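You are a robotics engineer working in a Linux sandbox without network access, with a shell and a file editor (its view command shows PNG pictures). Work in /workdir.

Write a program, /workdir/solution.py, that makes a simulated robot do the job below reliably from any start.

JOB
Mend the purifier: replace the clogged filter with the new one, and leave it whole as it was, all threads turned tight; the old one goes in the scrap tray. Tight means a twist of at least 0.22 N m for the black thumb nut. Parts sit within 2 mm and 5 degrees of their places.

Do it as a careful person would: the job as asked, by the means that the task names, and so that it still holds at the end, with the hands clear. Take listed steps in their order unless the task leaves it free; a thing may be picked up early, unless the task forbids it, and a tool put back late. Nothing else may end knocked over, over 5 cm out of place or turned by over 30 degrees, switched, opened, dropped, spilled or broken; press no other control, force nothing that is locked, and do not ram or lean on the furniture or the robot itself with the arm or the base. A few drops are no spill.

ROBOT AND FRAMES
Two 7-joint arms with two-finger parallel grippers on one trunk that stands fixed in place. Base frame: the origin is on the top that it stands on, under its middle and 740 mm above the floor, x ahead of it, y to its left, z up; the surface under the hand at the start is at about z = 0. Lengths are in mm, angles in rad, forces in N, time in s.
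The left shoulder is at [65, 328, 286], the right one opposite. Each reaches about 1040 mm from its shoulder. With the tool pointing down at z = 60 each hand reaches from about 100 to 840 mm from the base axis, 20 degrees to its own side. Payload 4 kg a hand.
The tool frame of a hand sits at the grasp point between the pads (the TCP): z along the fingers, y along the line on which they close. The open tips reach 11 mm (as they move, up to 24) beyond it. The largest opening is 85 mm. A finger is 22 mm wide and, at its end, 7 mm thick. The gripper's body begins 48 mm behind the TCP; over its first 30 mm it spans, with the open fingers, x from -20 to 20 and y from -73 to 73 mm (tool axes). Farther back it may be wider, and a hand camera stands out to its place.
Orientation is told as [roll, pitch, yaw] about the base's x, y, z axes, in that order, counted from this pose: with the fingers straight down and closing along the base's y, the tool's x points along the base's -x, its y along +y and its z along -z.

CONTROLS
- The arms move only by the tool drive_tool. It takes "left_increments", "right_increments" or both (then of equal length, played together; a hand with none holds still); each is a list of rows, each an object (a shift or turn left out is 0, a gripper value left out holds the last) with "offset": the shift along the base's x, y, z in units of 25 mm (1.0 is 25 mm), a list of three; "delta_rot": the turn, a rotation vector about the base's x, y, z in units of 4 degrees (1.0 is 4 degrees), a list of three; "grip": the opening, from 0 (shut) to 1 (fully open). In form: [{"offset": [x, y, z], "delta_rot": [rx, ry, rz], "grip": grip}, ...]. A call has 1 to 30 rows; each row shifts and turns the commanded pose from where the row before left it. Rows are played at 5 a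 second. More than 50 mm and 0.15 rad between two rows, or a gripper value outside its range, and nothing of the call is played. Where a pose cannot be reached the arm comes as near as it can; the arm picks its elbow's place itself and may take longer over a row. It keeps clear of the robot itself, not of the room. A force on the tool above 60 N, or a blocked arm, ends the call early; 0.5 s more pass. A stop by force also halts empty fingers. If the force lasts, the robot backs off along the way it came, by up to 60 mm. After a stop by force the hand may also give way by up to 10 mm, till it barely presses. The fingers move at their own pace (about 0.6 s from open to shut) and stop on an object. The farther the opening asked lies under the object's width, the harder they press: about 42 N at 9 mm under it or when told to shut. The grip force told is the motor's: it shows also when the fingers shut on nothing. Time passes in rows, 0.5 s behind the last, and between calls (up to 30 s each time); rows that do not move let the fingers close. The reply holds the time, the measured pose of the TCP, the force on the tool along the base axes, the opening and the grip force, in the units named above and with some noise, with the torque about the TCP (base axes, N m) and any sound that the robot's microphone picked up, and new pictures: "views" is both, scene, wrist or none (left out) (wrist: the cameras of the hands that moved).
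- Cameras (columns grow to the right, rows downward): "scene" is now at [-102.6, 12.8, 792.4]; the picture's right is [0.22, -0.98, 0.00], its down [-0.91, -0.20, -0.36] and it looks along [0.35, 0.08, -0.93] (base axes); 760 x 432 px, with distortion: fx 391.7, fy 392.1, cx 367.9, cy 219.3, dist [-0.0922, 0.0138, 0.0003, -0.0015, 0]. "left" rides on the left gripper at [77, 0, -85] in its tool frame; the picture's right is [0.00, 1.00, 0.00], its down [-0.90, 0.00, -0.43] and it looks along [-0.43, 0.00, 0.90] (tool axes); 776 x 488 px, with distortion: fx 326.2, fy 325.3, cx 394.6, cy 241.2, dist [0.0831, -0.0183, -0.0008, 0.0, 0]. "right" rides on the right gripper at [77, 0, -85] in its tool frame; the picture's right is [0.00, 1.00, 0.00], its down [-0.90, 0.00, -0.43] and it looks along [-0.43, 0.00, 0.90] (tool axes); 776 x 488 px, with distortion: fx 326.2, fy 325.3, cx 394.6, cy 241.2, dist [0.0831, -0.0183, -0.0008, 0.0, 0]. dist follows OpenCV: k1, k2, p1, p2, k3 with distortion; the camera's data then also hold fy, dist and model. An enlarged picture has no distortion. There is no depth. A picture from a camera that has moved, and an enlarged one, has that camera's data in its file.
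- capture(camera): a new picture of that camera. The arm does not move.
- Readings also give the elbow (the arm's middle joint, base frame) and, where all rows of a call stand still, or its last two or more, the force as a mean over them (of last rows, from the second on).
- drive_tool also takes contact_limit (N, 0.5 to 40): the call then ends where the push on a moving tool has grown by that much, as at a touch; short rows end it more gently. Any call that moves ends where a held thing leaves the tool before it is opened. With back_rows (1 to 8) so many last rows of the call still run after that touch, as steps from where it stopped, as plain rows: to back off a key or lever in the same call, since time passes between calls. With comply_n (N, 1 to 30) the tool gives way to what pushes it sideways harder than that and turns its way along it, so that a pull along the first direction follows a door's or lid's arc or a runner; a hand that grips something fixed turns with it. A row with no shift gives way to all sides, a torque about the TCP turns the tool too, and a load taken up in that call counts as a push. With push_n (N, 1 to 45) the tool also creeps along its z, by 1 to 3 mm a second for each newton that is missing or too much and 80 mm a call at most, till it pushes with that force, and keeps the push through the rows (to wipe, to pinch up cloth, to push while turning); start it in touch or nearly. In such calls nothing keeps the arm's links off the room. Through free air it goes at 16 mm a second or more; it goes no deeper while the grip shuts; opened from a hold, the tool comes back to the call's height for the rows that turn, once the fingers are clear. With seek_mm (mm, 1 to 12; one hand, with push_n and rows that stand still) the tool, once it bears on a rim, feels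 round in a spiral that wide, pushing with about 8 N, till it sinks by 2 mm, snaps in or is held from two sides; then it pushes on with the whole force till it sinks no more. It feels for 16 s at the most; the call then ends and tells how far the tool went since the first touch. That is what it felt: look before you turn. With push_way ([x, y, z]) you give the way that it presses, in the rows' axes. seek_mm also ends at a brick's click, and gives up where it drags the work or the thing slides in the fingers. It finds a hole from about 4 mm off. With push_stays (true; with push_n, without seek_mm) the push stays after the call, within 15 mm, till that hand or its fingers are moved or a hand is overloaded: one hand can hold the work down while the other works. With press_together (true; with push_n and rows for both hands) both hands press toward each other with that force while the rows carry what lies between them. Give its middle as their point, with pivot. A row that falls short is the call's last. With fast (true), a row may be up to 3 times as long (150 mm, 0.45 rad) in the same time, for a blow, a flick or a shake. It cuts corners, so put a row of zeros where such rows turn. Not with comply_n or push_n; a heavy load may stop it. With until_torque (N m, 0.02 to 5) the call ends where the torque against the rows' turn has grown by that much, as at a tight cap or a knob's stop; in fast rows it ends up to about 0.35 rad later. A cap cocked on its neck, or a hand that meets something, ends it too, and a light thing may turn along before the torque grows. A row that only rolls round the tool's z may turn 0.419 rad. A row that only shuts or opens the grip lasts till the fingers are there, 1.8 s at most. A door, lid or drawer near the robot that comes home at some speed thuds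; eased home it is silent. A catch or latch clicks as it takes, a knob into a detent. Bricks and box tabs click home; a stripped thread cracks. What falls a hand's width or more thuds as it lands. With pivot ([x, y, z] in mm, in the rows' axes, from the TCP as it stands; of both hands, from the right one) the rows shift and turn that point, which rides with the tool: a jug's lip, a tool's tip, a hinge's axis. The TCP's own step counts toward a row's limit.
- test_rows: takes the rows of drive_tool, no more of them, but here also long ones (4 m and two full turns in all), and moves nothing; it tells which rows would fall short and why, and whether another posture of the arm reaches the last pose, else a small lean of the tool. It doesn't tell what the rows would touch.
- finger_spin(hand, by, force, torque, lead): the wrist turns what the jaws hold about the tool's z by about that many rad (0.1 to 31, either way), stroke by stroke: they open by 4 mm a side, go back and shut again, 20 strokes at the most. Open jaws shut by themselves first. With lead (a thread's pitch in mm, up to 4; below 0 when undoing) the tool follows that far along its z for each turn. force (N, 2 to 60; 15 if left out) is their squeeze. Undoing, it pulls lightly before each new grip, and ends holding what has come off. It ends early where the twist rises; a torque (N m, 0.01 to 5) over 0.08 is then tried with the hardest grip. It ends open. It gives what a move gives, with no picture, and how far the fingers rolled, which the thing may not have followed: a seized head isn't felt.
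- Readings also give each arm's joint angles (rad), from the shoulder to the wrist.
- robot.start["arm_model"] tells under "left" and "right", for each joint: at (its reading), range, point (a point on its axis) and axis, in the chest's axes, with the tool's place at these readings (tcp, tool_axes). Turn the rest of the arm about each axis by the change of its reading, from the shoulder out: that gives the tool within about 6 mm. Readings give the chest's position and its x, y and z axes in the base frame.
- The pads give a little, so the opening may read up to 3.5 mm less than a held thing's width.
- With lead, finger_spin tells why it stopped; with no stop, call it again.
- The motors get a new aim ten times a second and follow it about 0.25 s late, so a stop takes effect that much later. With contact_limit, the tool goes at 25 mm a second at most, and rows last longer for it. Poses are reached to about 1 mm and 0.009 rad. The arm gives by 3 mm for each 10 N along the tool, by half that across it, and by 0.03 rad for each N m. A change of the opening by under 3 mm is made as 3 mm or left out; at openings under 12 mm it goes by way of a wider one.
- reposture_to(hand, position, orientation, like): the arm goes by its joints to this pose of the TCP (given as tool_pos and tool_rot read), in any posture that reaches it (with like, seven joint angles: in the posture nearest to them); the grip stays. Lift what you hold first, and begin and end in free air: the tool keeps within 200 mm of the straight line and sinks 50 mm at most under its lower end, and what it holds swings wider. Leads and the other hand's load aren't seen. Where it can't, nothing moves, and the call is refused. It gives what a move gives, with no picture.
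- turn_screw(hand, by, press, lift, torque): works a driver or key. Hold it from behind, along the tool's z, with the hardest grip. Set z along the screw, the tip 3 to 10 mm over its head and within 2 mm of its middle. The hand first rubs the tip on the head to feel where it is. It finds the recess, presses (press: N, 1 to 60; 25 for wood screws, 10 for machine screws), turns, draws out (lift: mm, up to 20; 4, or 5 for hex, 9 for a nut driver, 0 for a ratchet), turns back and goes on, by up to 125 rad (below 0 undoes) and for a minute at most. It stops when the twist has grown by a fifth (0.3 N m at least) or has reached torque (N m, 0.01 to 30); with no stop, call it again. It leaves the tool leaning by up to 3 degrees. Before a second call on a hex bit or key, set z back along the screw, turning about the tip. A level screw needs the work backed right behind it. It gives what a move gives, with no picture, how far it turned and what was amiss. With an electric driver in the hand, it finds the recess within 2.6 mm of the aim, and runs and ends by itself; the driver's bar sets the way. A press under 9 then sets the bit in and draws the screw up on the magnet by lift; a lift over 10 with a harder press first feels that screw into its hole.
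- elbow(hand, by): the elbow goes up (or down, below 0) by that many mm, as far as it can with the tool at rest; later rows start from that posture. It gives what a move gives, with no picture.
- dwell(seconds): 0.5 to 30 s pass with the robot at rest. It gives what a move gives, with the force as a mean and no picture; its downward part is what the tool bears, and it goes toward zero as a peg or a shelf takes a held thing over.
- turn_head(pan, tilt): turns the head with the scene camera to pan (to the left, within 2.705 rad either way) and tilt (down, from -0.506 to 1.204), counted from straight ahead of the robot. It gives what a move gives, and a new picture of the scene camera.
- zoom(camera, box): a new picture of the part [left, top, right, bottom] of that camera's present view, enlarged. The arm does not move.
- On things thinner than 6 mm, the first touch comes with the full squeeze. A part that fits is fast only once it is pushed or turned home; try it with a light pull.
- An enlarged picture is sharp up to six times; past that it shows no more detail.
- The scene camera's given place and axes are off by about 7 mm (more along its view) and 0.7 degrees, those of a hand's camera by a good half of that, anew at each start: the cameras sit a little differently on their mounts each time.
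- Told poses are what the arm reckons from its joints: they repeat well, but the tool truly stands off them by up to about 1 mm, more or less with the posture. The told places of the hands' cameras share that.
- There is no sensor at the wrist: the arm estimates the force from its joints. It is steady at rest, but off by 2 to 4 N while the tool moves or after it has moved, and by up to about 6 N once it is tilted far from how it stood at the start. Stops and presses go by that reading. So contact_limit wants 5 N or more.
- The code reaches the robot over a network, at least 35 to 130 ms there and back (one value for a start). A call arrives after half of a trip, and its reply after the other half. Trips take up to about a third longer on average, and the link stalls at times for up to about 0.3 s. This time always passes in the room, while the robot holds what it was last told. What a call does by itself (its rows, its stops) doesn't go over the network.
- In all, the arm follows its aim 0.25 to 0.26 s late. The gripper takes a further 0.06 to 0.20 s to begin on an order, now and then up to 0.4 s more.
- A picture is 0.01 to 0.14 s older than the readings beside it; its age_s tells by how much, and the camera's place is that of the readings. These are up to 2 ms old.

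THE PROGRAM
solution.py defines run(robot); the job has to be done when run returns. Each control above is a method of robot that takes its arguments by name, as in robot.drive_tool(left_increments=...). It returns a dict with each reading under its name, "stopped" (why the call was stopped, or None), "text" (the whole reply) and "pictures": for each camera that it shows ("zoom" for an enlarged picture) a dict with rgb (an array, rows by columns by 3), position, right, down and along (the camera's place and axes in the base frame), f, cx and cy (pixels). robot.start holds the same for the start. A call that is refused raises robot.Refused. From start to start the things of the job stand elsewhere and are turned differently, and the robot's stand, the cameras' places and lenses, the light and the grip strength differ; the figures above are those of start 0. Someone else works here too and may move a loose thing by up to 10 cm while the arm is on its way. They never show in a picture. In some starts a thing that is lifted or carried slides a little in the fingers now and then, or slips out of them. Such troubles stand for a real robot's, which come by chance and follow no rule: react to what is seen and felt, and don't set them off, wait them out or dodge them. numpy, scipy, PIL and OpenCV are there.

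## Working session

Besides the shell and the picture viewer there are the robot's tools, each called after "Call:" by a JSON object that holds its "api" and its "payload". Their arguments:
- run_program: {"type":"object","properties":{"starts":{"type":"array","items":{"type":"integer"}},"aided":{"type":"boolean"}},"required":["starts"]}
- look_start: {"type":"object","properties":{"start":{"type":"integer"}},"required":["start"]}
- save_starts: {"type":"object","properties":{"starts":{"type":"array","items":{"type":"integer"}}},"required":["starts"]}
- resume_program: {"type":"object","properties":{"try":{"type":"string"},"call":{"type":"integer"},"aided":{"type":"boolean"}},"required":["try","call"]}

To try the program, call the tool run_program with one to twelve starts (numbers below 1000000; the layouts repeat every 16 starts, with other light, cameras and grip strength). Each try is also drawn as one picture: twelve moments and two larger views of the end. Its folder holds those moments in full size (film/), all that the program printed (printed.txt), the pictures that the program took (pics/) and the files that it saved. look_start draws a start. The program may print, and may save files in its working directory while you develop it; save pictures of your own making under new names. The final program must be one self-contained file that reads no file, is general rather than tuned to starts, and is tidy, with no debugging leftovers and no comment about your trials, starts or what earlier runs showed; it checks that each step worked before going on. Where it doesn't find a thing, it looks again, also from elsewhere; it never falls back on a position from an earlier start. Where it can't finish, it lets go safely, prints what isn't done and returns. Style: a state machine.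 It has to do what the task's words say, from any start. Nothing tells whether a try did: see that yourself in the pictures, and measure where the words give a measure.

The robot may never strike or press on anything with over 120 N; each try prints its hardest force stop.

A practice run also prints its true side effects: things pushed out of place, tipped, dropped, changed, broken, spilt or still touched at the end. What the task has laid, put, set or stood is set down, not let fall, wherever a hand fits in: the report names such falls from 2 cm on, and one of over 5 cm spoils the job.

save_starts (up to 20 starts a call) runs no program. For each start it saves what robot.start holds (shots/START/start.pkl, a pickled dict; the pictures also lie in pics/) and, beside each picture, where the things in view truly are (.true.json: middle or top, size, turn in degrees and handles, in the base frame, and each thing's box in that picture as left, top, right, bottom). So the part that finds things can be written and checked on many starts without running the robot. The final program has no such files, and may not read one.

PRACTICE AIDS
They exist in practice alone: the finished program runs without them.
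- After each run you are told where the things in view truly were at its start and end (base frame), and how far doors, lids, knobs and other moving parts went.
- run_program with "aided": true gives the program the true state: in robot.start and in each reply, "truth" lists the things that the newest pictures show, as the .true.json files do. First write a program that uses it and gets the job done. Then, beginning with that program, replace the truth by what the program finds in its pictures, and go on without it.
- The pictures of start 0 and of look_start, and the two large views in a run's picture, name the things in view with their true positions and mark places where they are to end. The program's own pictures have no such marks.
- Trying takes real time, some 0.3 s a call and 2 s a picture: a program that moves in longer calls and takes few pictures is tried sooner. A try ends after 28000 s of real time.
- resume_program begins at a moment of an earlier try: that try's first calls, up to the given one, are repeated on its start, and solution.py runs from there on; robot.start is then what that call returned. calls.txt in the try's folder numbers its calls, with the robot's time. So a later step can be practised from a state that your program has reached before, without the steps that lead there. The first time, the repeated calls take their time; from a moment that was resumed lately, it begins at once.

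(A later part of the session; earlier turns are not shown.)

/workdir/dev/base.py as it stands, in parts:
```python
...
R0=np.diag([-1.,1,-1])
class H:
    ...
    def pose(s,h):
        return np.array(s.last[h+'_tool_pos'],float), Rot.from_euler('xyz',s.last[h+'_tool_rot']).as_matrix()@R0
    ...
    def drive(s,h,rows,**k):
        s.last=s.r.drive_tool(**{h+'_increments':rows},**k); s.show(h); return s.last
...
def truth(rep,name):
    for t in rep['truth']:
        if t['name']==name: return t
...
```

View /tmp/m.png

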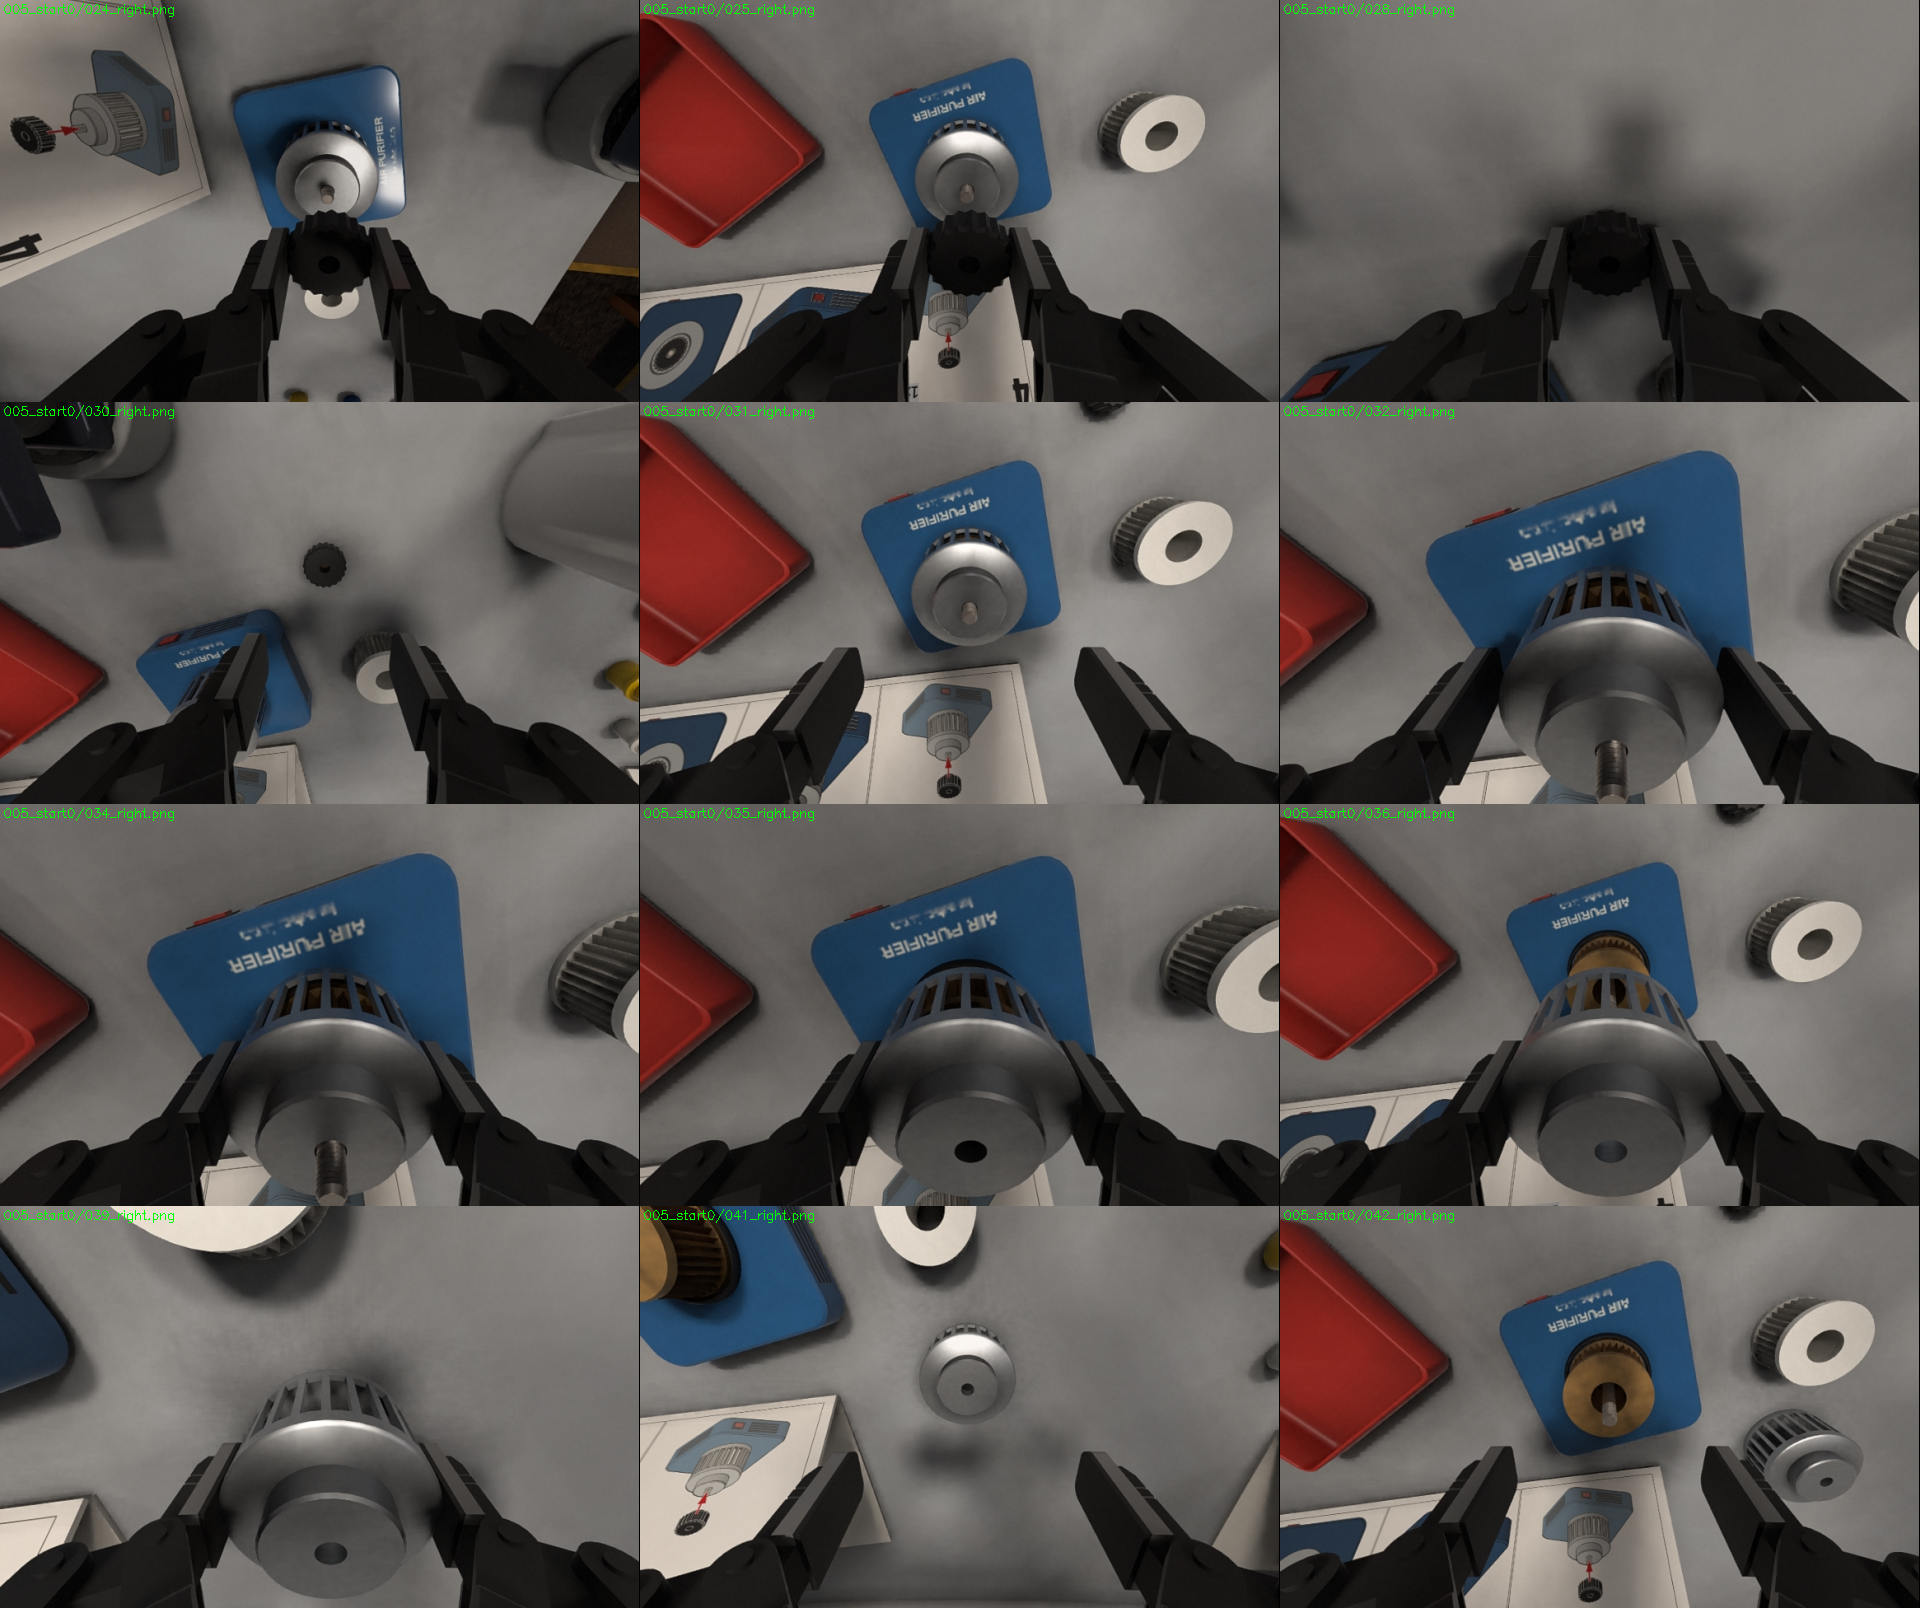

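```bash
cd /workdir; cut -c1-150 runs/006_start0/calls.txt | sed -n 43,82p; grep -n "^t " runs/006_start0/printed.txt | cut -c1-130 | head -40
```

```text
43 268.6 s dwell
44 270.7 s drive_tool
45 272.9 s drive_tool
46 274.5 s drive_tool
47 275.2 s drive_tool
48 276.0 s drive_tool
49 277.2 s drive_tool
50 278.4 s drive_tool
51 280.5 s drive_tool
52 281.9 s drive_tool
53 285.9 s drive_tool
54 287.9 s drive_tool
55 289.8 s drive_tool
56 291.4 s drive_tool
57 293.8 s drive_tool
58 294.6 s drive_tool
59 296.3 s drive_tool
60 297.5 s drive_tool
61 299.8 s drive_tool
62 301.4 s drive_tool
63 305.3 s drive_tool
64 307.0 s drive_tool
65 309.0 s drive_tool
66 310.4 s drive_tool
67 312.8 s drive_tool
68 313.6 s drive_tool
69 314.7 s drive_tool
70 315.9 s drive_tool
71 317.3 s drive_tool
72 319.1 s drive_tool
73 321.3 s drive_tool
74 387.4 s finger_spin
75 387.4 s capture
76 447.3 s finger_spin
77 447.3 s capture
78 499.0 s finger_spin
79 499.1 s capture
1:t 270.7 right [209.1, 205.6, 151.0] [0.003, -0.001, 0.0] F [0.7, -2.3, -0.2] M [0.35, -0.01, 0.06] gap 76.9 0.0 q [0.913, 0.848,
3:t 272.9 right [209.2, 207.2, 31.1] [0.0, 0.0, 0.002] F [0.7, -1.1, 1.8] M [0.0, -0.04, 0.05] gap 76.9 0.0 q [0.946, 1.005, -0.67
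5:t 274.5 right [208.3, 206.0, 31.4] [0.002, 0.0, 0.002] F [1.3, -1.1, 1.6] M [-0.03, 0.09, 0.06] gap 76.9 0.0 q [0.946, 1.002, -0
6:t 275.2 right [209.4, 206.3, 32.4] [0.002, 0.0, 0.002] F [0.6, -1.9, 0.8] M [0.04, 0.01, 0.03] gap 76.9 0.1 q [0.944, 1.002, -0.
7:t 276.0 right [209.4, 206.3, 32.3] [0.002, 0.0, 0.002] F [0.6, -2.1, 0.5] M [0.07, 0.01, 0.03] gap 76.9 0.0 q [0.944, 1.002, -0.
8:t 277.2 right [209.3, 205.8, 32.3] [0.002, 0.0, 0.002] F [-0.8, -0.7, 0.6] M [-0.01, -0.21, 0.15] gap 55.1 33.1 q [0.942, 1.0, -
10:t 278.4 right [208.8, 205.7, 160.5] [-0.002, 0.0, -0.007] F [1.5, -0.6, -0.5] M [0.01, 0.06, 0.09] gap 55.1 32.8 q [0.918, 0.83
11:t 280.5 right [229.8, 62.6, 159.4] [-0.005, 0.0, 0.002] F [1.0, -1.3, -0.2] M [0.17, 0.17, -0.02] gap 55.1 33.1 q [0.606, 0.607
12:t 281.9 right [230.2, 62.0, 139.7] [0.002, 0.004, 0.002] F [0.6, -1.3, 1.5] M [0.12, -0.14, 0.17] gap 55.1 33.3 q [0.613, 0.634
13:t 285.9 right [230.7, 61.5, 66.3] [0.002, 0.0, 0.002] F [1.2, -2.1, 1.7] M [0.07, -0.14, 0.14] gap 55.1 32.6 q [0.689, 0.745, -
16:t 287.9 right [230.4, 61.7, 66.2] [0.002, 0.0, 0.002] F [0.6, -1.6, 1.0] M [0.06, -0.06, 0.12] gap 71.9 0.1 q [0.689, 0.745, -0
17:t 289.8 right [229.3, 60.5, 160.5] [-0.003, -0.003, -0.005] F [1.4, 0.0, -1.3] M [-0.07, 0.21, -0.12] gap 71.9 0.1 q [0.602, 0.
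20:t 291.4 right [309.6, 229.4, 159.5] [-0.002, 0.007, 0.005] F [-0.1, -2.3, -0.1] M [0.21, -0.15, 0.19] gap 85.1 0.0 q [0.853, 0.
21:t 293.8 right [309.7, 230.1, 31.1] [0.0, -0.003, -0.005] F [0.9, -1.5, 0.9] M [0.24, 0.1, 0.02] gap 85.1 0.1 q [0.86, 1.1, -0.6
22:t 294.6 right [310.0, 229.3, 33.0] [0.002, -0.005, 0.004] F [0.4, -1.4, 0.5] M [0.25, 0.02, -0.04] gap 85.1 0.1 q [0.857, 1.094
23:t 296.3 right [309.9, 229.2, 32.9] [0.002, -0.005, 0.004] F [0.8, -1.8, 1.0] M [0.38, 0.04, -0.08] gap 69.6 41.7 q [0.857, 1.09
25:t 297.5 right [309.9, 229.1, 160.1] [-0.003, 0.0, -0.003] F [1.5, -1.7, -2.2] M [0.17, 0.19, -0.06] gap 69.6 41.7 q [0.86, 0.95
26:t 299.8 right [230.4, 63.4, 160.2] [0.0, 0.002, -0.004] F [0.7, -1.2, -1.1] M [0.06, 0.1, 0.0] gap 69.6 41.2 q [0.599, 0.606, -
27:t 301.4 right [230.4, 61.2, 139.6] [0.0, 0.0, 0.005] F [0.2, -1.0, -0.1] M [0.13, -0.02, 0.14] gap 69.6 41.6 q [0.613, 0.632, -
28:t 305.3 right [229.8, 61.9, 66.8] [0.0, 0.0, 0.0] F [0.6, -1.1, 0.9] M [0.07, 0.11, 0.12] gap 69.6 41.2 q [0.689, 0.747, -0.714
31:t 307.0 right [230.0, 60.9, 66.8] [0.0, 0.0, 0.0] F [0.6, 0.0, 0.4] M [-0.08, 0.16, 0.07] gap 85.1 0.2 q [0.688, 0.745, -0.714,
32:t 309.0 right [230.3, 61.4, 160.3] [0.002, 0.0, 0.0] F [0.6, -0.7, -1.7] M [0.02, 0.1, 0.03] gap 85.1 0.1 q [0.593, 0.602, -0.8
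35:t 310.4 right [110.3, 150.4, 159.0] [-0.002, -0.002, -0.002] F [0.9, -1.2, 0.6] M [0.04, 0.1, -0.02] gap 55.1 0.1 q [0.99, 0.7,
36:t 312.8 right [110.0, 148.5, 25.6] [0.0, 0.0, 0.002] F [1.0, -0.3, 1.6] M [0.05, 0.06, 0.17] gap 55.1 0.0 q [1.07, 0.892, -0.64
37:t 313.6 right [110.9, 151.0, 27.1] [0.002, 0.0, 0.0] F [0.4, -1.5, 0.1] M [0.26, -0.04, 0.16] gap 55.1 0.0 q [1.068, 0.892, -0.
38:t 314.7 right [110.9, 150.8, 27.0] [0.002, 0.0, 0.0] F [0.2, -1.6, 0.3] M [0.27, -0.08, 0.15] gap 35.3 41.7 q [1.068, 0.892, -0
40:t 315.9 right [110.4, 149.1, 159.6] [0.002, 0.0, 0.0] F [1.7, -1.2, -0.3] M [0.22, 0.23, 0.03] gap 35.3 42.1 q [0.984, 0.696, -
41:t 317.3 right [229.9, 61.4, 160.1] [0.0, 0.005, 0.0] F [0.1, -0.6, 0.0] M [-0.03, -0.01, -0.02] gap 35.3 41.8 q [0.593, 0.606, 
42:t 319.1 right [230.0, 62.8, 134.2] [0.0, -0.004, 0.0] F [0.6, 0.0, 0.4] M [-0.11, 0.09, 0.06] gap 35.3 41.4 q [0.627, 0.641, -0
43:t 321.3 right [229.6, 61.7, 124.1] [-0.007, -0.002, -0.002] F [1.3, -1.9, 1.5] M [0.25, 0.1, 0.11] gap 34.6 42.1 q [0.637, 0.65
47:t 387.4 right [230.1, 61.0, 121.4] [0.009, 0.002, 0.867] F [0.1, -1.4, -0.3] M [0.19, 0.07, 0.05] gap 52.1 0.0 q [1.573, 0.557,
55:t 447.3 right [229.9, 62.6, 120.2] [-0.012, -0.002, 0.869] F [1.6, -2.3, -0.3] M [0.24, 0.2, 0.03] gap 52.1 0.1 q [1.593, 0.564
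63:t 499.0 right [228.6, 61.9, 118.7] [0.011, 0.004, -2.466] F [1.3, -0.9, -0.8] M [0.04, 0.07, 0.02] gap 52.1 0.0 q [1.037, 0.525
```

```bash
cd /workdir; cat > dev/tol.py <<'EOF'
def run(robot):
    h=H(robot); h.show=lambda x:None; R='right'
    cmd=[h.pose(R)[0]]
    def to(p,step=45,**k):
        rows=h.rows(R,p,[0,0,0],None,step,frm=(cmd[0],R0 if started else h.pose(R)[1]))
        h.drive(R,rows,**k); cmd[0]=np.array(p,float) if not h.last['stopped'] else h.pose(R)[0]
    started=False
    def T(name):
        r=robot.capture(camera=R); t=truth(r,name); return np.array(t['centre']),t
    to([230,61,150]); started=True
    for off in OFFS:
        hs,_=T('blue purifier housing')
        for i in range(2):
            g,t=T(NAME); to(cmd[0]+[hs[0]+off[0]-g[0],hs[1]+off[1]-g[1],0])
        g,t=T(NAME)
        to([*cmd[0][:2],Z0]); to([*cmd[0][:2],Z1],step=5,contact_limit=8)
        l=h.last; g2,t2=T(NAME); hs2,_=T('blue purifier housing')
        print(off,'true',(g-hs)[:2],'-> z',l['right_tool_pos'],'F',l['right_contact_force'],bool(l['stopped']),'part',t2['foot_top_z'],t2['tilt'],(g2-hs2)[:2],'hs',hs2-hs)
        to([*cmd[0][:2],150])
EOF
(cat dev/base.py; echo "NAME='steel filter guard';Z0=110;Z1=62;OFFS=[(1,0),(0,1.5),(-2,0),(0,-2.5),(3,0),(0,4),(-5,0)]"; cat dev/tol.py) > solution.py
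```

```text
(no output)
```

Call:
{"api": "resume_program", "payload": {"try": "006_start0", "call": 61, "aided": true}}

```text
start 0: the program ran to its end; ended at 348 s after 78 calls; force stops 0; side effects: ft guard is still touched; picture: runs/017_start0/film.png
truly, at the start (base frame, mm): blue purifier housing middle [230.0, 61.0, 51.0], turned -73.0 degrees; new filter middle [209.0, 206.0, 20.0], turned 58.0 degrees; steel filter guard middle [230.0, 61.0, 62.0], turned -73.0 degrees; black thumb nut middle [230.0, 61.0, 99.0], turned -73.0 degrees; clogged filter middle [230.0, 61.0, 54.0], turned -73.0 degrees; scrap top [226.0, -160.0, 4.0], turned -54.0 degrees; leaflet middle [462.0, -80.0, 133.0], turned -82.0 degrees; small white push button middle [303.0, 480.0, 18.0], turned -90.0 degrees; scrap tray middle [226.0, -160.0, 18.0], turned -54.0 degrees; yellow push button middle [228.0, 445.0, 18.0], turned -90.0 degrees; leaflet middle [466.0, 720.0, 133.0], turned -90.0 degrees
truly, at the end (base frame, mm): blue purifier housing middle [230.0, 61.0, 51.0], turned -73.0 degrees; new filter middle [230.0, 61.0, 54.0], turned 58.0 degrees; steel filter guard middle [228.0, 61.0, 146.0], turned -75.0 degrees; black thumb nut middle [111.0, 150.0, 9.0], turned -76.0 degrees; clogged filter middle [227.0, -160.0, 24.0], turned -73.0 degrees; scrap top [226.0, -160.0, 4.0], turned -54.0 degrees; scrap tray middle [226.0, -160.0, 18.0], turned -54.0 degrees; leaflet middle [462.0, -80.0, 133.0], turned -82.0 degrees; small white push button middle [303.0, 480.0, 18.0], turned -90.0 degrees; yellow push button middle [228.0, 445.0, 18.0], turned -90.0 degrees; leaflet middle [466.0, 720.0, 133.0], turned -90.0 degrees
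(1, 0) true [1. 0.] -> z [230.0, 62.4, 66.9] F [0.2, -1.6, 1.6] True part [34.0, 90.0] 0 [0. 0.] hs [0. 0. 0.]
(0, 1.5) true [0. 2.] -> z [229.5, 62.3, 66.9] F [1.6, -3.0, 2.6] True part [34.0, 90.0] 0 [0. 0.] hs [0. 0. 0.]
(-2, 0) true [-2.  0.] -> z [228.9, 61.7, 67.1] F [3.4, -1.8, 1.2] True part [34.0, 90.0] 0 [-1.  0.] hs [0. 0. 0.]
(0, -2.5) true [-1. -3.] -> z [229.4, 60.7, 66.9] F [0.4, 1.3, 1.4] True part [34.0, 90.0] 0 [ 0. -1.] hs [0. 0. 0.]
(3, 0) true [3. 0.] -> z [230.3, 61.3, 66.9] F [-1.4, -2.0, 2.2] True part [34.0, 90.0] 0 [1. 0.] hs [0. 0. 0.]
(0, 4) true [0. 4.] -> z [229.1, 61.9, 66.7] F [1.0, -2.0, 1.7] True part [34.0, 90.0] 0 [0. 1.] hs [0. 0. 0.]
(-5, 0) true [-5.  0.] -> z [228.2, 60.9, 69.6] F [1.6, -2.5, -1.1] True part [37.0, 93.0] 0 [-1.  0.] hs [0. 0. 0.]
```

```bash
cd /workdir; (cat dev/base.py; echo "NAME='black thumb nut';Z0=136;Z1=116;OFFS=[(1,0),(0,1.5),(-2,0),(0,-2.5),(3,0),(0,4),(-5,0)]"; sed 's/step=5,/step=3,/; s/print(off,/print(off,cmd0,/; s/        to(\[\*cmd\[0\]\[:2\],Z0\]);/        cmd0=h.pose(R)[0][:2]; to([*cmd[0][:2],Z0]);/' dev/tol.py) > solution.py
```

```text
(no output)
```

Call:
{"api": "resume_program", "payload": {"try": "006_start0", "call": 71, "aided": true}}

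```text
start 0: the program ran to its end; ended at 357 s after 78 calls; force stops 0; side effects: ft nut is still touched; picture: runs/018_start0/film.png
truly, at the start (base frame, mm): blue purifier housing middle [230.0, 61.0, 51.0], turned -73.0 degrees; new filter middle [209.0, 206.0, 20.0], turned 58.0 degrees; steel filter guard middle [230.0, 61.0, 62.0], turned -73.0 degrees; black thumb nut middle [230.0, 61.0, 99.0], turned -73.0 degrees; clogged filter middle [230.0, 61.0, 54.0], turned -73.0 degrees; scrap top [226.0, -160.0, 4.0], turned -54.0 degrees; leaflet middle [462.0, -80.0, 133.0], turned -82.0 degrees; small white push button middle [303.0, 480.0, 18.0], turned -90.0 degrees; scrap tray middle [226.0, -160.0, 18.0], turned -54.0 degrees; yellow push button middle [228.0, 445.0, 18.0], turned -90.0 degrees; leaflet middle [466.0, 720.0, 133.0], turned -90.0 degrees
truly, at the end (base frame, mm): blue purifier housing middle [233.0, 68.0, 51.0], turned -73.0 degrees; new filter middle [232.0, 68.0, 54.0], turned 59.0 degrees; steel filter guard middle [233.0, 68.0, 62.0], turned -71.0 degrees; black thumb nut middle [228.0, 67.0, 133.0], turned -75.0 degrees; clogged filter middle [227.0, -160.0, 24.0], turned -73.0 degrees; scrap top [226.0, -160.0, 4.0], turned -54.0 degrees; scrap tray middle [226.0, -160.0, 18.0], turned -54.0 degrees; leaflet middle [462.0, -80.0, 133.0], turned -82.0 degrees; small white push button middle [303.0, 480.0, 18.0], turned -90.0 degrees; yellow push button middle [228.0, 445.0, 18.0], turned -90.0 degrees; leaflet middle [466.0, 720.0, 133.0], turned -90.0 degrees
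(1, 0) [230.5  62. ] true [1. 0.] -> z [229.7, 61.6, 124.0] F [-1.9, -1.6, 2.2] True part [97.0, 116.0] 0 [0. 0.] hs [0. 0. 0.]
(0, 1.5) [231.8  66.1] true [0. 1.] -> z [231.9, 65.6, 125.7] F [1.5, -3.1, -1.8] True part [101.0, 119.0] 0 [0. 1.] hs [0. 0. 0.]
(-2, 0) [229.9  65.1] true [-2.  0.] -> z [231.3, 64.8, 123.5] F [3.7, 0.5, 1.5] True part [97.0, 116.0] 0 [0. 0.] hs [0. 0. 0.]
(0, -2.5) [230.8  65.1] true [-1. -2.] -> z [231.2, 67.3, 123.5] F [-0.1, 1.2, 1.9] True part [97.0, 116.0] 0 [0. 0.] hs [0. 0. 0.]
(3, 0) [235.1  67.9] true [3. 0.] -> z [234.9, 67.8, 128.1] F [-0.6, -1.4, 1.2] True part [102.0, 121.0] 0 [2. 0.] hs [0. 0. 0.]
(0, 4) [233.1  72. ] true [0. 4.] -> z [233.4, 71.2, 128.1] F [0.7, -1.1, 1.6] True part [102.0, 121.0] 0 [1. 3.] hs [0. 0. 0.]
(-5, 0) [227.9  67.8] true [-5.  0.] -> z [228.0, 68.3, 128.2] F [1.9, -1.8, 2.2] True part [102.0, 121.0] 0 [-4.  0.] hs [0. 0. 0.]
```

```bash
mkdir -p /workdir/src && cd /workdir && cat > src/a_head.py <<'EOF'
"""Replace the purifier's clogged filter.

The program is a state machine (class Mender). Lengths are in mm, angles in rad,
forces in N, and places are in the robot's base frame.
"""
import itertools
import math
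from dataclasses import dataclass

import cv2
import numpy as np
from scipy import ndimage
from scipy.optimize import least_squares
from scipy.spatial.transform import Rotation

UP = np.array([0.0, 0.0, 1.0])
TOOL_DOWN = np.diag([-1.0, 1.0, -1.0])
EOF
cat > src/b_view.py <<'EOF'


class View:
    """A picture with the place of its camera; `mount` corrects that place (shift, turn)."""

    def __init__(self, picture, mount=np.zeros(6)):
        self.rgb = np.asarray(picture["rgb"], np.float32)
        self.told_origin = np.asarray(picture["position"], float)
        self.told_axes = np.column_stack([picture[k] for k in ("right", "down", "along")])
        self.focal = np.array([picture["f"], picture.get("fy", picture["f"])])
        self.centre = np.array([picture["cx"], picture["cy"]])
        self.dist = np.asarray(picture.get("dist", np.zeros(5)), float)
        self.remount(mount)

    def remount(self, mount):
        self.origin = self.told_origin + self.told_axes @ mount[:3]
        self.axes = self.told_axes @ Rotation.from_rotvec(mount[3:]).as_matrix()

    def project(self, points):
        """Pixels of points; those that the lens cannot see land far outside the picture."""
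        local = (points - self.origin) @ self.axes
        depth = np.maximum(local[..., 2], 1e-6)
        x, y = np.clip(local[..., 0] / depth, -1.6, 1.6), np.clip(local[..., 1] / depth, -1.2, 1.2)
        k1, k2, p1, p2, k3 = self.dist
        r2 = x * x + y * y
        gain = 1 + r2 * (k1 + r2 * (k2 + r2 * k3))
        u = x * gain + 2 * p1 * x * y + p2 * (r2 + 2 * x * x)
        v = y * gain + 2 * p2 * x * y + p1 * (r2 + 2 * y * y)
        pixels = np.stack([u, v], -1) * self.focal + self.centre
        return np.where(local[..., 2:] > 1.0, pixels, -1000.0)

    def sample(self, pixels):
        """Colours at a two-dimensional array of pixels."""
        return cv2.remap(self.rgb, pixels.astype(np.float32), None, cv2.INTER_LINEAR,
                         borderMode=cv2.BORDER_REPLICATE)

    def shows(self, pixels, border=2):
        size = np.array(self.rgb.shape[1::-1])
        return np.all((pixels >= border) & (pixels < size - border), -1)
EOF
cat > dev/lib.py <<'EOF'
import glob,pickle,json,os,sys
for f in sorted(glob.glob('/workdir/src/[a-y]_*.py')): exec(compile(open(f).read(),f,'exec'))
def truth(tr,name):
    for t in tr or []:
        if t['name']==name: return t
def loadpic(png):
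    j=json.load(open(png[:-4]+'.json')); j['rgb']=cv2.imread(png)[:,:,::-1].copy(); return j
EOF
cat > /tmp/t1.py <<'EOF'
exec(open('/workdir/dev/lib.py').read())
np.set_printoptions(precision=2,suppress=True,linewidth=150)
def outline(half,rc,z,n=12):
    P=[];N=[]
    for k in range(4):
        R=Rotation.from_euler('z',k*math.pi/2).as_matrix()
        for s in np.linspace(-1,1,22): P.append(R@[half,s*(half-rc),z]);N.append(R@[1,0,0])
        for a in np.linspace(0,math.pi/2,8)[1:-1]:
            d=np.array([math.cos(a),math.sin(a),0]);P.append(R@(np.array([half-rc,half-rc,z])+rc*d));N.append(R@d)
    return np.array(P),np.array(N)
def edges(v,P,N,reach,feat):
    px=v.project(P); T=np.cross(UP,N); t=v.project(P+T*0.5)-px; t/=np.linalg.norm(t,axis=1)[:,None]+1e-9
    n=np.stack([t[:,1],-t[:,0]],1); o=v.project(P+N*0.5)-px; n*=np.sign((n*o).sum(1))[:,None]
    s=np.arange(-reach-2,reach+2.01,0.5)
    c=sum(v.sample(px[:,None]+n[:,None]*s[None,:,None]+t[:,None]*k) for k in(-1.5,0,1.5))/3
    f=c@feat; g=-ndimage.gaussian_filter1d(f,1.6,axis=1,order=1)
    i=np.argmax(g[:,4:-4],1)+4; r=np.arange(len(P)); a,b,cc=g[r,i-1],g[r,i],g[r,i+1]
    off=s[i]+0.5*np.clip(0.5*(a-cc)/np.minimum(a-2*b+cc,-1e-6),-1,1)
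    return px+n*off[:,None],n,b*v.shows(px,8)
for st in (0,6,12,13):
    D=[d for d in pickle.load(open(f'runs/016_start{st}/data.pkl','rb')) if d['tag'] in('cal','over')]
    t=truth(D[1]['truth'],'blue purifier housing'); V=[View(d['pic']) for d in D]
    x=np.r_[np.zeros(6),t['centre'][:2],math.radians(t['yaw']),63,18,34.]
    def model(x):
        P,N=outline(x[9],x[10],x[11]); R=Rotation.from_euler('z',x[8]).as_matrix(); return P@R.T+[x[6],x[7],0],N@R.T
    for reach in(16,10,5,3,3):
        P,N=model(x); E=[]
        for v in V:
            v.remount(x[:6]); q,n,w=edges(v,P,N,reach,np.array([-1,0,1.]))
            sil=((v.origin-P)*N).sum(1)<0
            E.append((q,n,(w>3)*1.0*sil))
        def res(x):
            P,N=model(x); out=[]
            for v,(q,n,w) in zip(V,E):
                v.remount(x[:6]); out.append(((v.project(P)-q)*n).sum(1)*w)
            return np.r_[np.concatenate(out),x[:3]/20,x[3:6]/0.03,(x[11]-34)*10]
        r=least_squares(res,x,loss='cauchy',f_scale=max(0.4,reach/8),x_scale=np.r_[1,1,1,.005,.005,.005,1,1,.01,1,1,1]); x=r.x
    e=r.fun[:-7]; e=e[e!=0]
    print(st,'mount',x[:3],np.degrees(x[3:6]),'dxy',x[6:8]-t['centre'][:2],round(math.degrees(x[8])-t['yaw'],2),'shape',x[9:],'med',np.median(abs(e)).round(2),len(e),[round(float(np.median(abs(k[k!=0]))),2) for k in r.fun[:-7].reshape(len(V),-1)])
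    np.save(f'/tmp/cal{st}.npy',x)
EOF
python /tmp/t1.py
```

```text
0 mount [-1.44  2.3  10.44] [-0.58 -0.02  0.4 ] dxy [0.73 0.32] -0.16 shape [62.83 16.36 34.  ] med 0.17 778 [0.3, 0.14, 0.14, 0.13, 0.17, 0.18, 0.18, 0.16]
6 mount [ 0.92 -1.77 -1.15] [ 0.26  0.1  -0.48] dxy [-0.61 -0.24] -0.23 shape [62.61 16.2  34.  ] med 0.21 794 [0.11, 0.26, 0.2, 0.22, 0.34, 0.17, 0.15, 0.26]
12 mount [ 4.06 -6.51 -1.48] [0.34 0.22 0.01] dxy [0.83 0.51] -0.76 shape [62.71 16.43 34.  ] med 0.23 847 [0.37, 0.35, 0.24, 0.19, 0.38, 0.25, 0.19, 0.18]
13 mount [-0.59  2.52  4.38] [0.43 0.1  0.42] dxy [-0.51 -1.7 ] 0.4 shape [62.61 16.24 34.  ] med 0.14 797 [0.07, 0.1, 0.13, 0.24, 0.17, 0.16, 0.12, 0.11]
```

```bash
cd /workdir && cat > /tmp/t2.py <<'EOF'
exec(open('/workdir/dev/lib.py').read())
def energy(V,c,zs,rs):
    a=np.linspace(0,2*math.pi,90,endpoint=False); d=np.stack([np.cos(a),np.sin(a),0*a],1)
    E=np.zeros((len(zs),len(rs)))
    for v in V:
        for i,z in enumerate(zs):
            P=np.array([c[0],c[1],z])+rs[:,None,None]*d[None]
            col=np.sqrt(v.sample(v.project(P)).mean(2))
            g=np.abs(ndimage.gaussian_filter1d(col,1.5,axis=0,order=1))
            E[i]+=np.minimum(g,0.25).mean(1)
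    return E/len(V)
out=[]
for st in (0,6,12,13):
    x=np.load(f'/tmp/cal{st}.npy')
    D=[d for d in pickle.load(open(f'runs/016_start{st}/data.pkl','rb')) if d['tag'] in('cal',)]
    V=[View(d['pic'],x[:6]) for d in D]
    zs=np.arange(115,28,-0.25); rs=np.arange(1,42,0.25); E=energy(V,x[6:8],zs,rs)
    im=cv2.applyColorMap(np.clip(E/E.max()*255,0,255).astype(np.uint8),cv2.COLORMAP_INFERNO); im=cv2.resize(im,None,fx=2,fy=2)
    for z in range(30,115,10): cv2.putText(im,str(z),(0,int((115-z)*8)+4),0,0.35,(255,255,255))
    for r in range(10,42,10): cv2.putText(im,'|'+str(r),(int((r-1)*8),690),0,0.35,(255,255,255))
    out.append(im)
    m=(E==ndimage.maximum_filter(E,(25,9)))&(E>0.4*E.max())
    print(st,[(float(rs[j]),float(zs[i]),round(float(E[i,j]),3)) for i,j in zip(*np.nonzero(m))])
cv2.imwrite('/tmp/m.png',np.hstack(out))
EOF
python /tmp/t2.py
```

```text
0 [(4.25, 110.25, 0.235), (17.25, 108.75, 0.215), (2.75, 105.75, 0.232), (21.0, 92.5, 0.184), (34.75, 79.25, 0.213), (14.25, 71.0, 0.105), (19.0, 62.75, 0.109), (17.0, 62.25, 0.11), (13.25, 62.0, 0.105), (18.5, 56.0, 0.106), (35.0, 55.5, 0.108), (16.25, 53.0, 0.102), (35.25, 50.25, 0.106), (17.25, 48.0, 0.1)]
6 [(23.0, 115.0, 0.095), (4.25, 111.25, 0.209), (22.0, 110.5, 0.093), (17.25, 109.0, 0.205), (2.5, 106.75, 0.205), (20.5, 97.25, 0.157), (21.0, 92.25, 0.154), (21.25, 81.75, 0.138), (34.75, 79.75, 0.196), (14.0, 75.5, 0.103), (13.5, 69.0, 0.104), (17.25, 67.5, 0.117), (15.5, 62.0, 0.113), (34.75, 60.75, 0.108), (16.5, 56.25, 0.109), (9.75, 55.5, 0.091), (12.5, 48.0, 0.093), (7.25, 35.5, 0.086), (2.0, 31.75, 0.088)]
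12 [(4.25, 111.0, 0.237), (22.0, 110.5, 0.118), (17.25, 109.25, 0.203), (25.25, 107.25, 0.098), (2.5, 106.25, 0.225), (19.75, 92.0, 0.166), (21.0, 92.0, 0.168), (21.25, 83.0, 0.156), (11.5, 81.5, 0.102), (35.0, 78.75, 0.203), (13.75, 71.5, 0.112), (12.0, 70.25, 0.109), (11.75, 66.5, 0.109), (15.5, 64.25, 0.119), (16.25, 59.0, 0.118), (33.75, 55.0, 0.111), (12.25, 53.0, 0.111), (15.75, 48.0, 0.104), (35.0, 45.5, 0.107), (1.5, 38.25, 0.116), (33.75, 30.75, 0.099), (31.75, 29.25, 0.096), (3.25, 28.25, 0.109)]
13 [(22.0, 113.75, 0.092), (4.25, 111.0, 0.216), (17.25, 108.75, 0.21), (2.5, 105.75, 0.212), (21.0, 92.25, 0.179), (21.25, 83.75, 0.155), (34.75, 79.25, 0.208), (15.25, 70.5, 0.101), (13.25, 63.0, 0.107), (18.75, 58.0, 0.113), (15.0, 56.5, 0.102), (11.25, 56.25, 0.104), (34.5, 55.5, 0.101), (9.0, 48.5, 0.091), (15.25, 47.0, 0.101), (32.75, 43.75, 0.092), (11.0, 42.5, 0.093), (14.75, 42.25, 0.1), (34.75, 39.0, 0.096), (4.25, 35.0, 0.101), (15.5, 30.0, 0.101), (33.5, 29.0, 0.09), (3.0, 28.25, 0.097), (7.25, 28.25, 0.089)]
```

View /tmp/m.png

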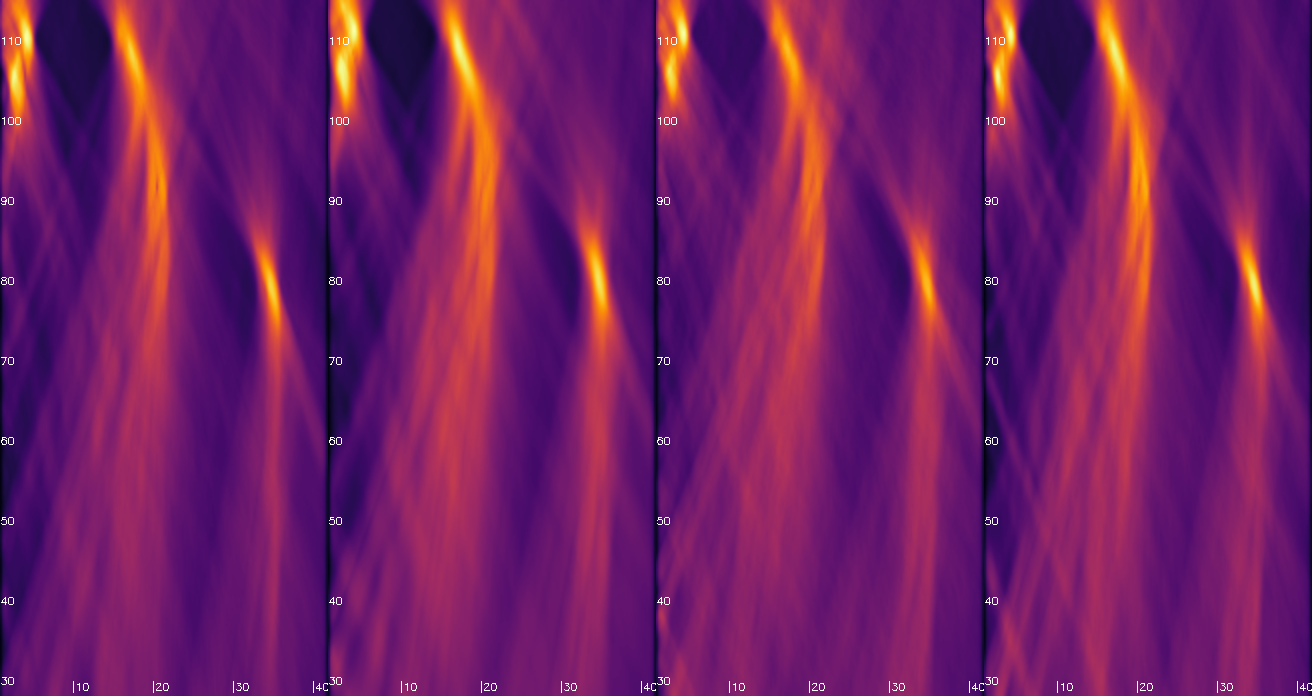

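```bash
cd /workdir && cat > /tmp/t3.py <<'EOF'
exec(open('/tmp/t1.py').read().split('for st in')[0])
for st in (0,6,12,13):
    x0=np.load(f'/tmp/cal{st}.npy')
    D=[d for d in pickle.load(open(f'runs/016_start{st}/data.pkl','rb')) if d['tag'] in('cal','over')]
    t=[truth(d['truth'],'new filter') for d in D]; t=[k for k in t if k][0]
    V=[View(d['pic'],x0[:6]) for d in D]
    a=np.linspace(0,2*math.pi,48,endpoint=False); N=np.stack([np.cos(a),np.sin(a),0*a],1)
    x=np.r_[t['centre'][:2],42,28,11]
    NN=np.r_[N,-N]
    def model(x): return np.r_[x[:3]+x[3]*N,x[:3]+x[4]*N]
    for reach in(6,4,3,2):
        P=model(x);E=[]
        for v in V:
            q,n,w=edges(v,P,NN,reach,np.ones(3)/3); E.append((q,n,(w>6)*1.0))
        r=least_squares(lambda x:np.concatenate([((v.project(model(x))-q)*n).sum(1)*w for v,(q,n,w) in zip(V,E)]),x,loss='cauchy',f_scale=0.4); x=r.x
    e=r.fun.reshape(len(V),-1)
    print(st,x-[*t['centre'][:2],0,0,0],[(int((k!=0).sum()),round(float(np.median(abs(k[k!=0]))),2)) for k in e if (k!=0).any()])
EOF
python /tmp/t3.py
```

```text
0 [ 1.14 -0.67 42.13 28.02 10.81] [(96, 0.38), (96, 0.09), (96, 0.2), (17, 0.1), (96, 0.5), (96, 0.06)]
6 [-0.21 -0.9  42.16 28.1  10.43] [(96, 0.29), (96, 0.08), (17, 0.19), (96, 0.14)]
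12 [ 1.62 -0.24 42.8  27.9  10.81] [(96, 0.52), (96, 0.27), (96, 0.08), (9, 0.2), (10, 0.6), (96, 0.22), (96, 0.09)]
13 [ 0.45 -1.26 42.24 27.97 10.85] [(13, 0.74), (96, 0.05), (96, 0.09), (96, 0.33), (77, 0.09)]
```

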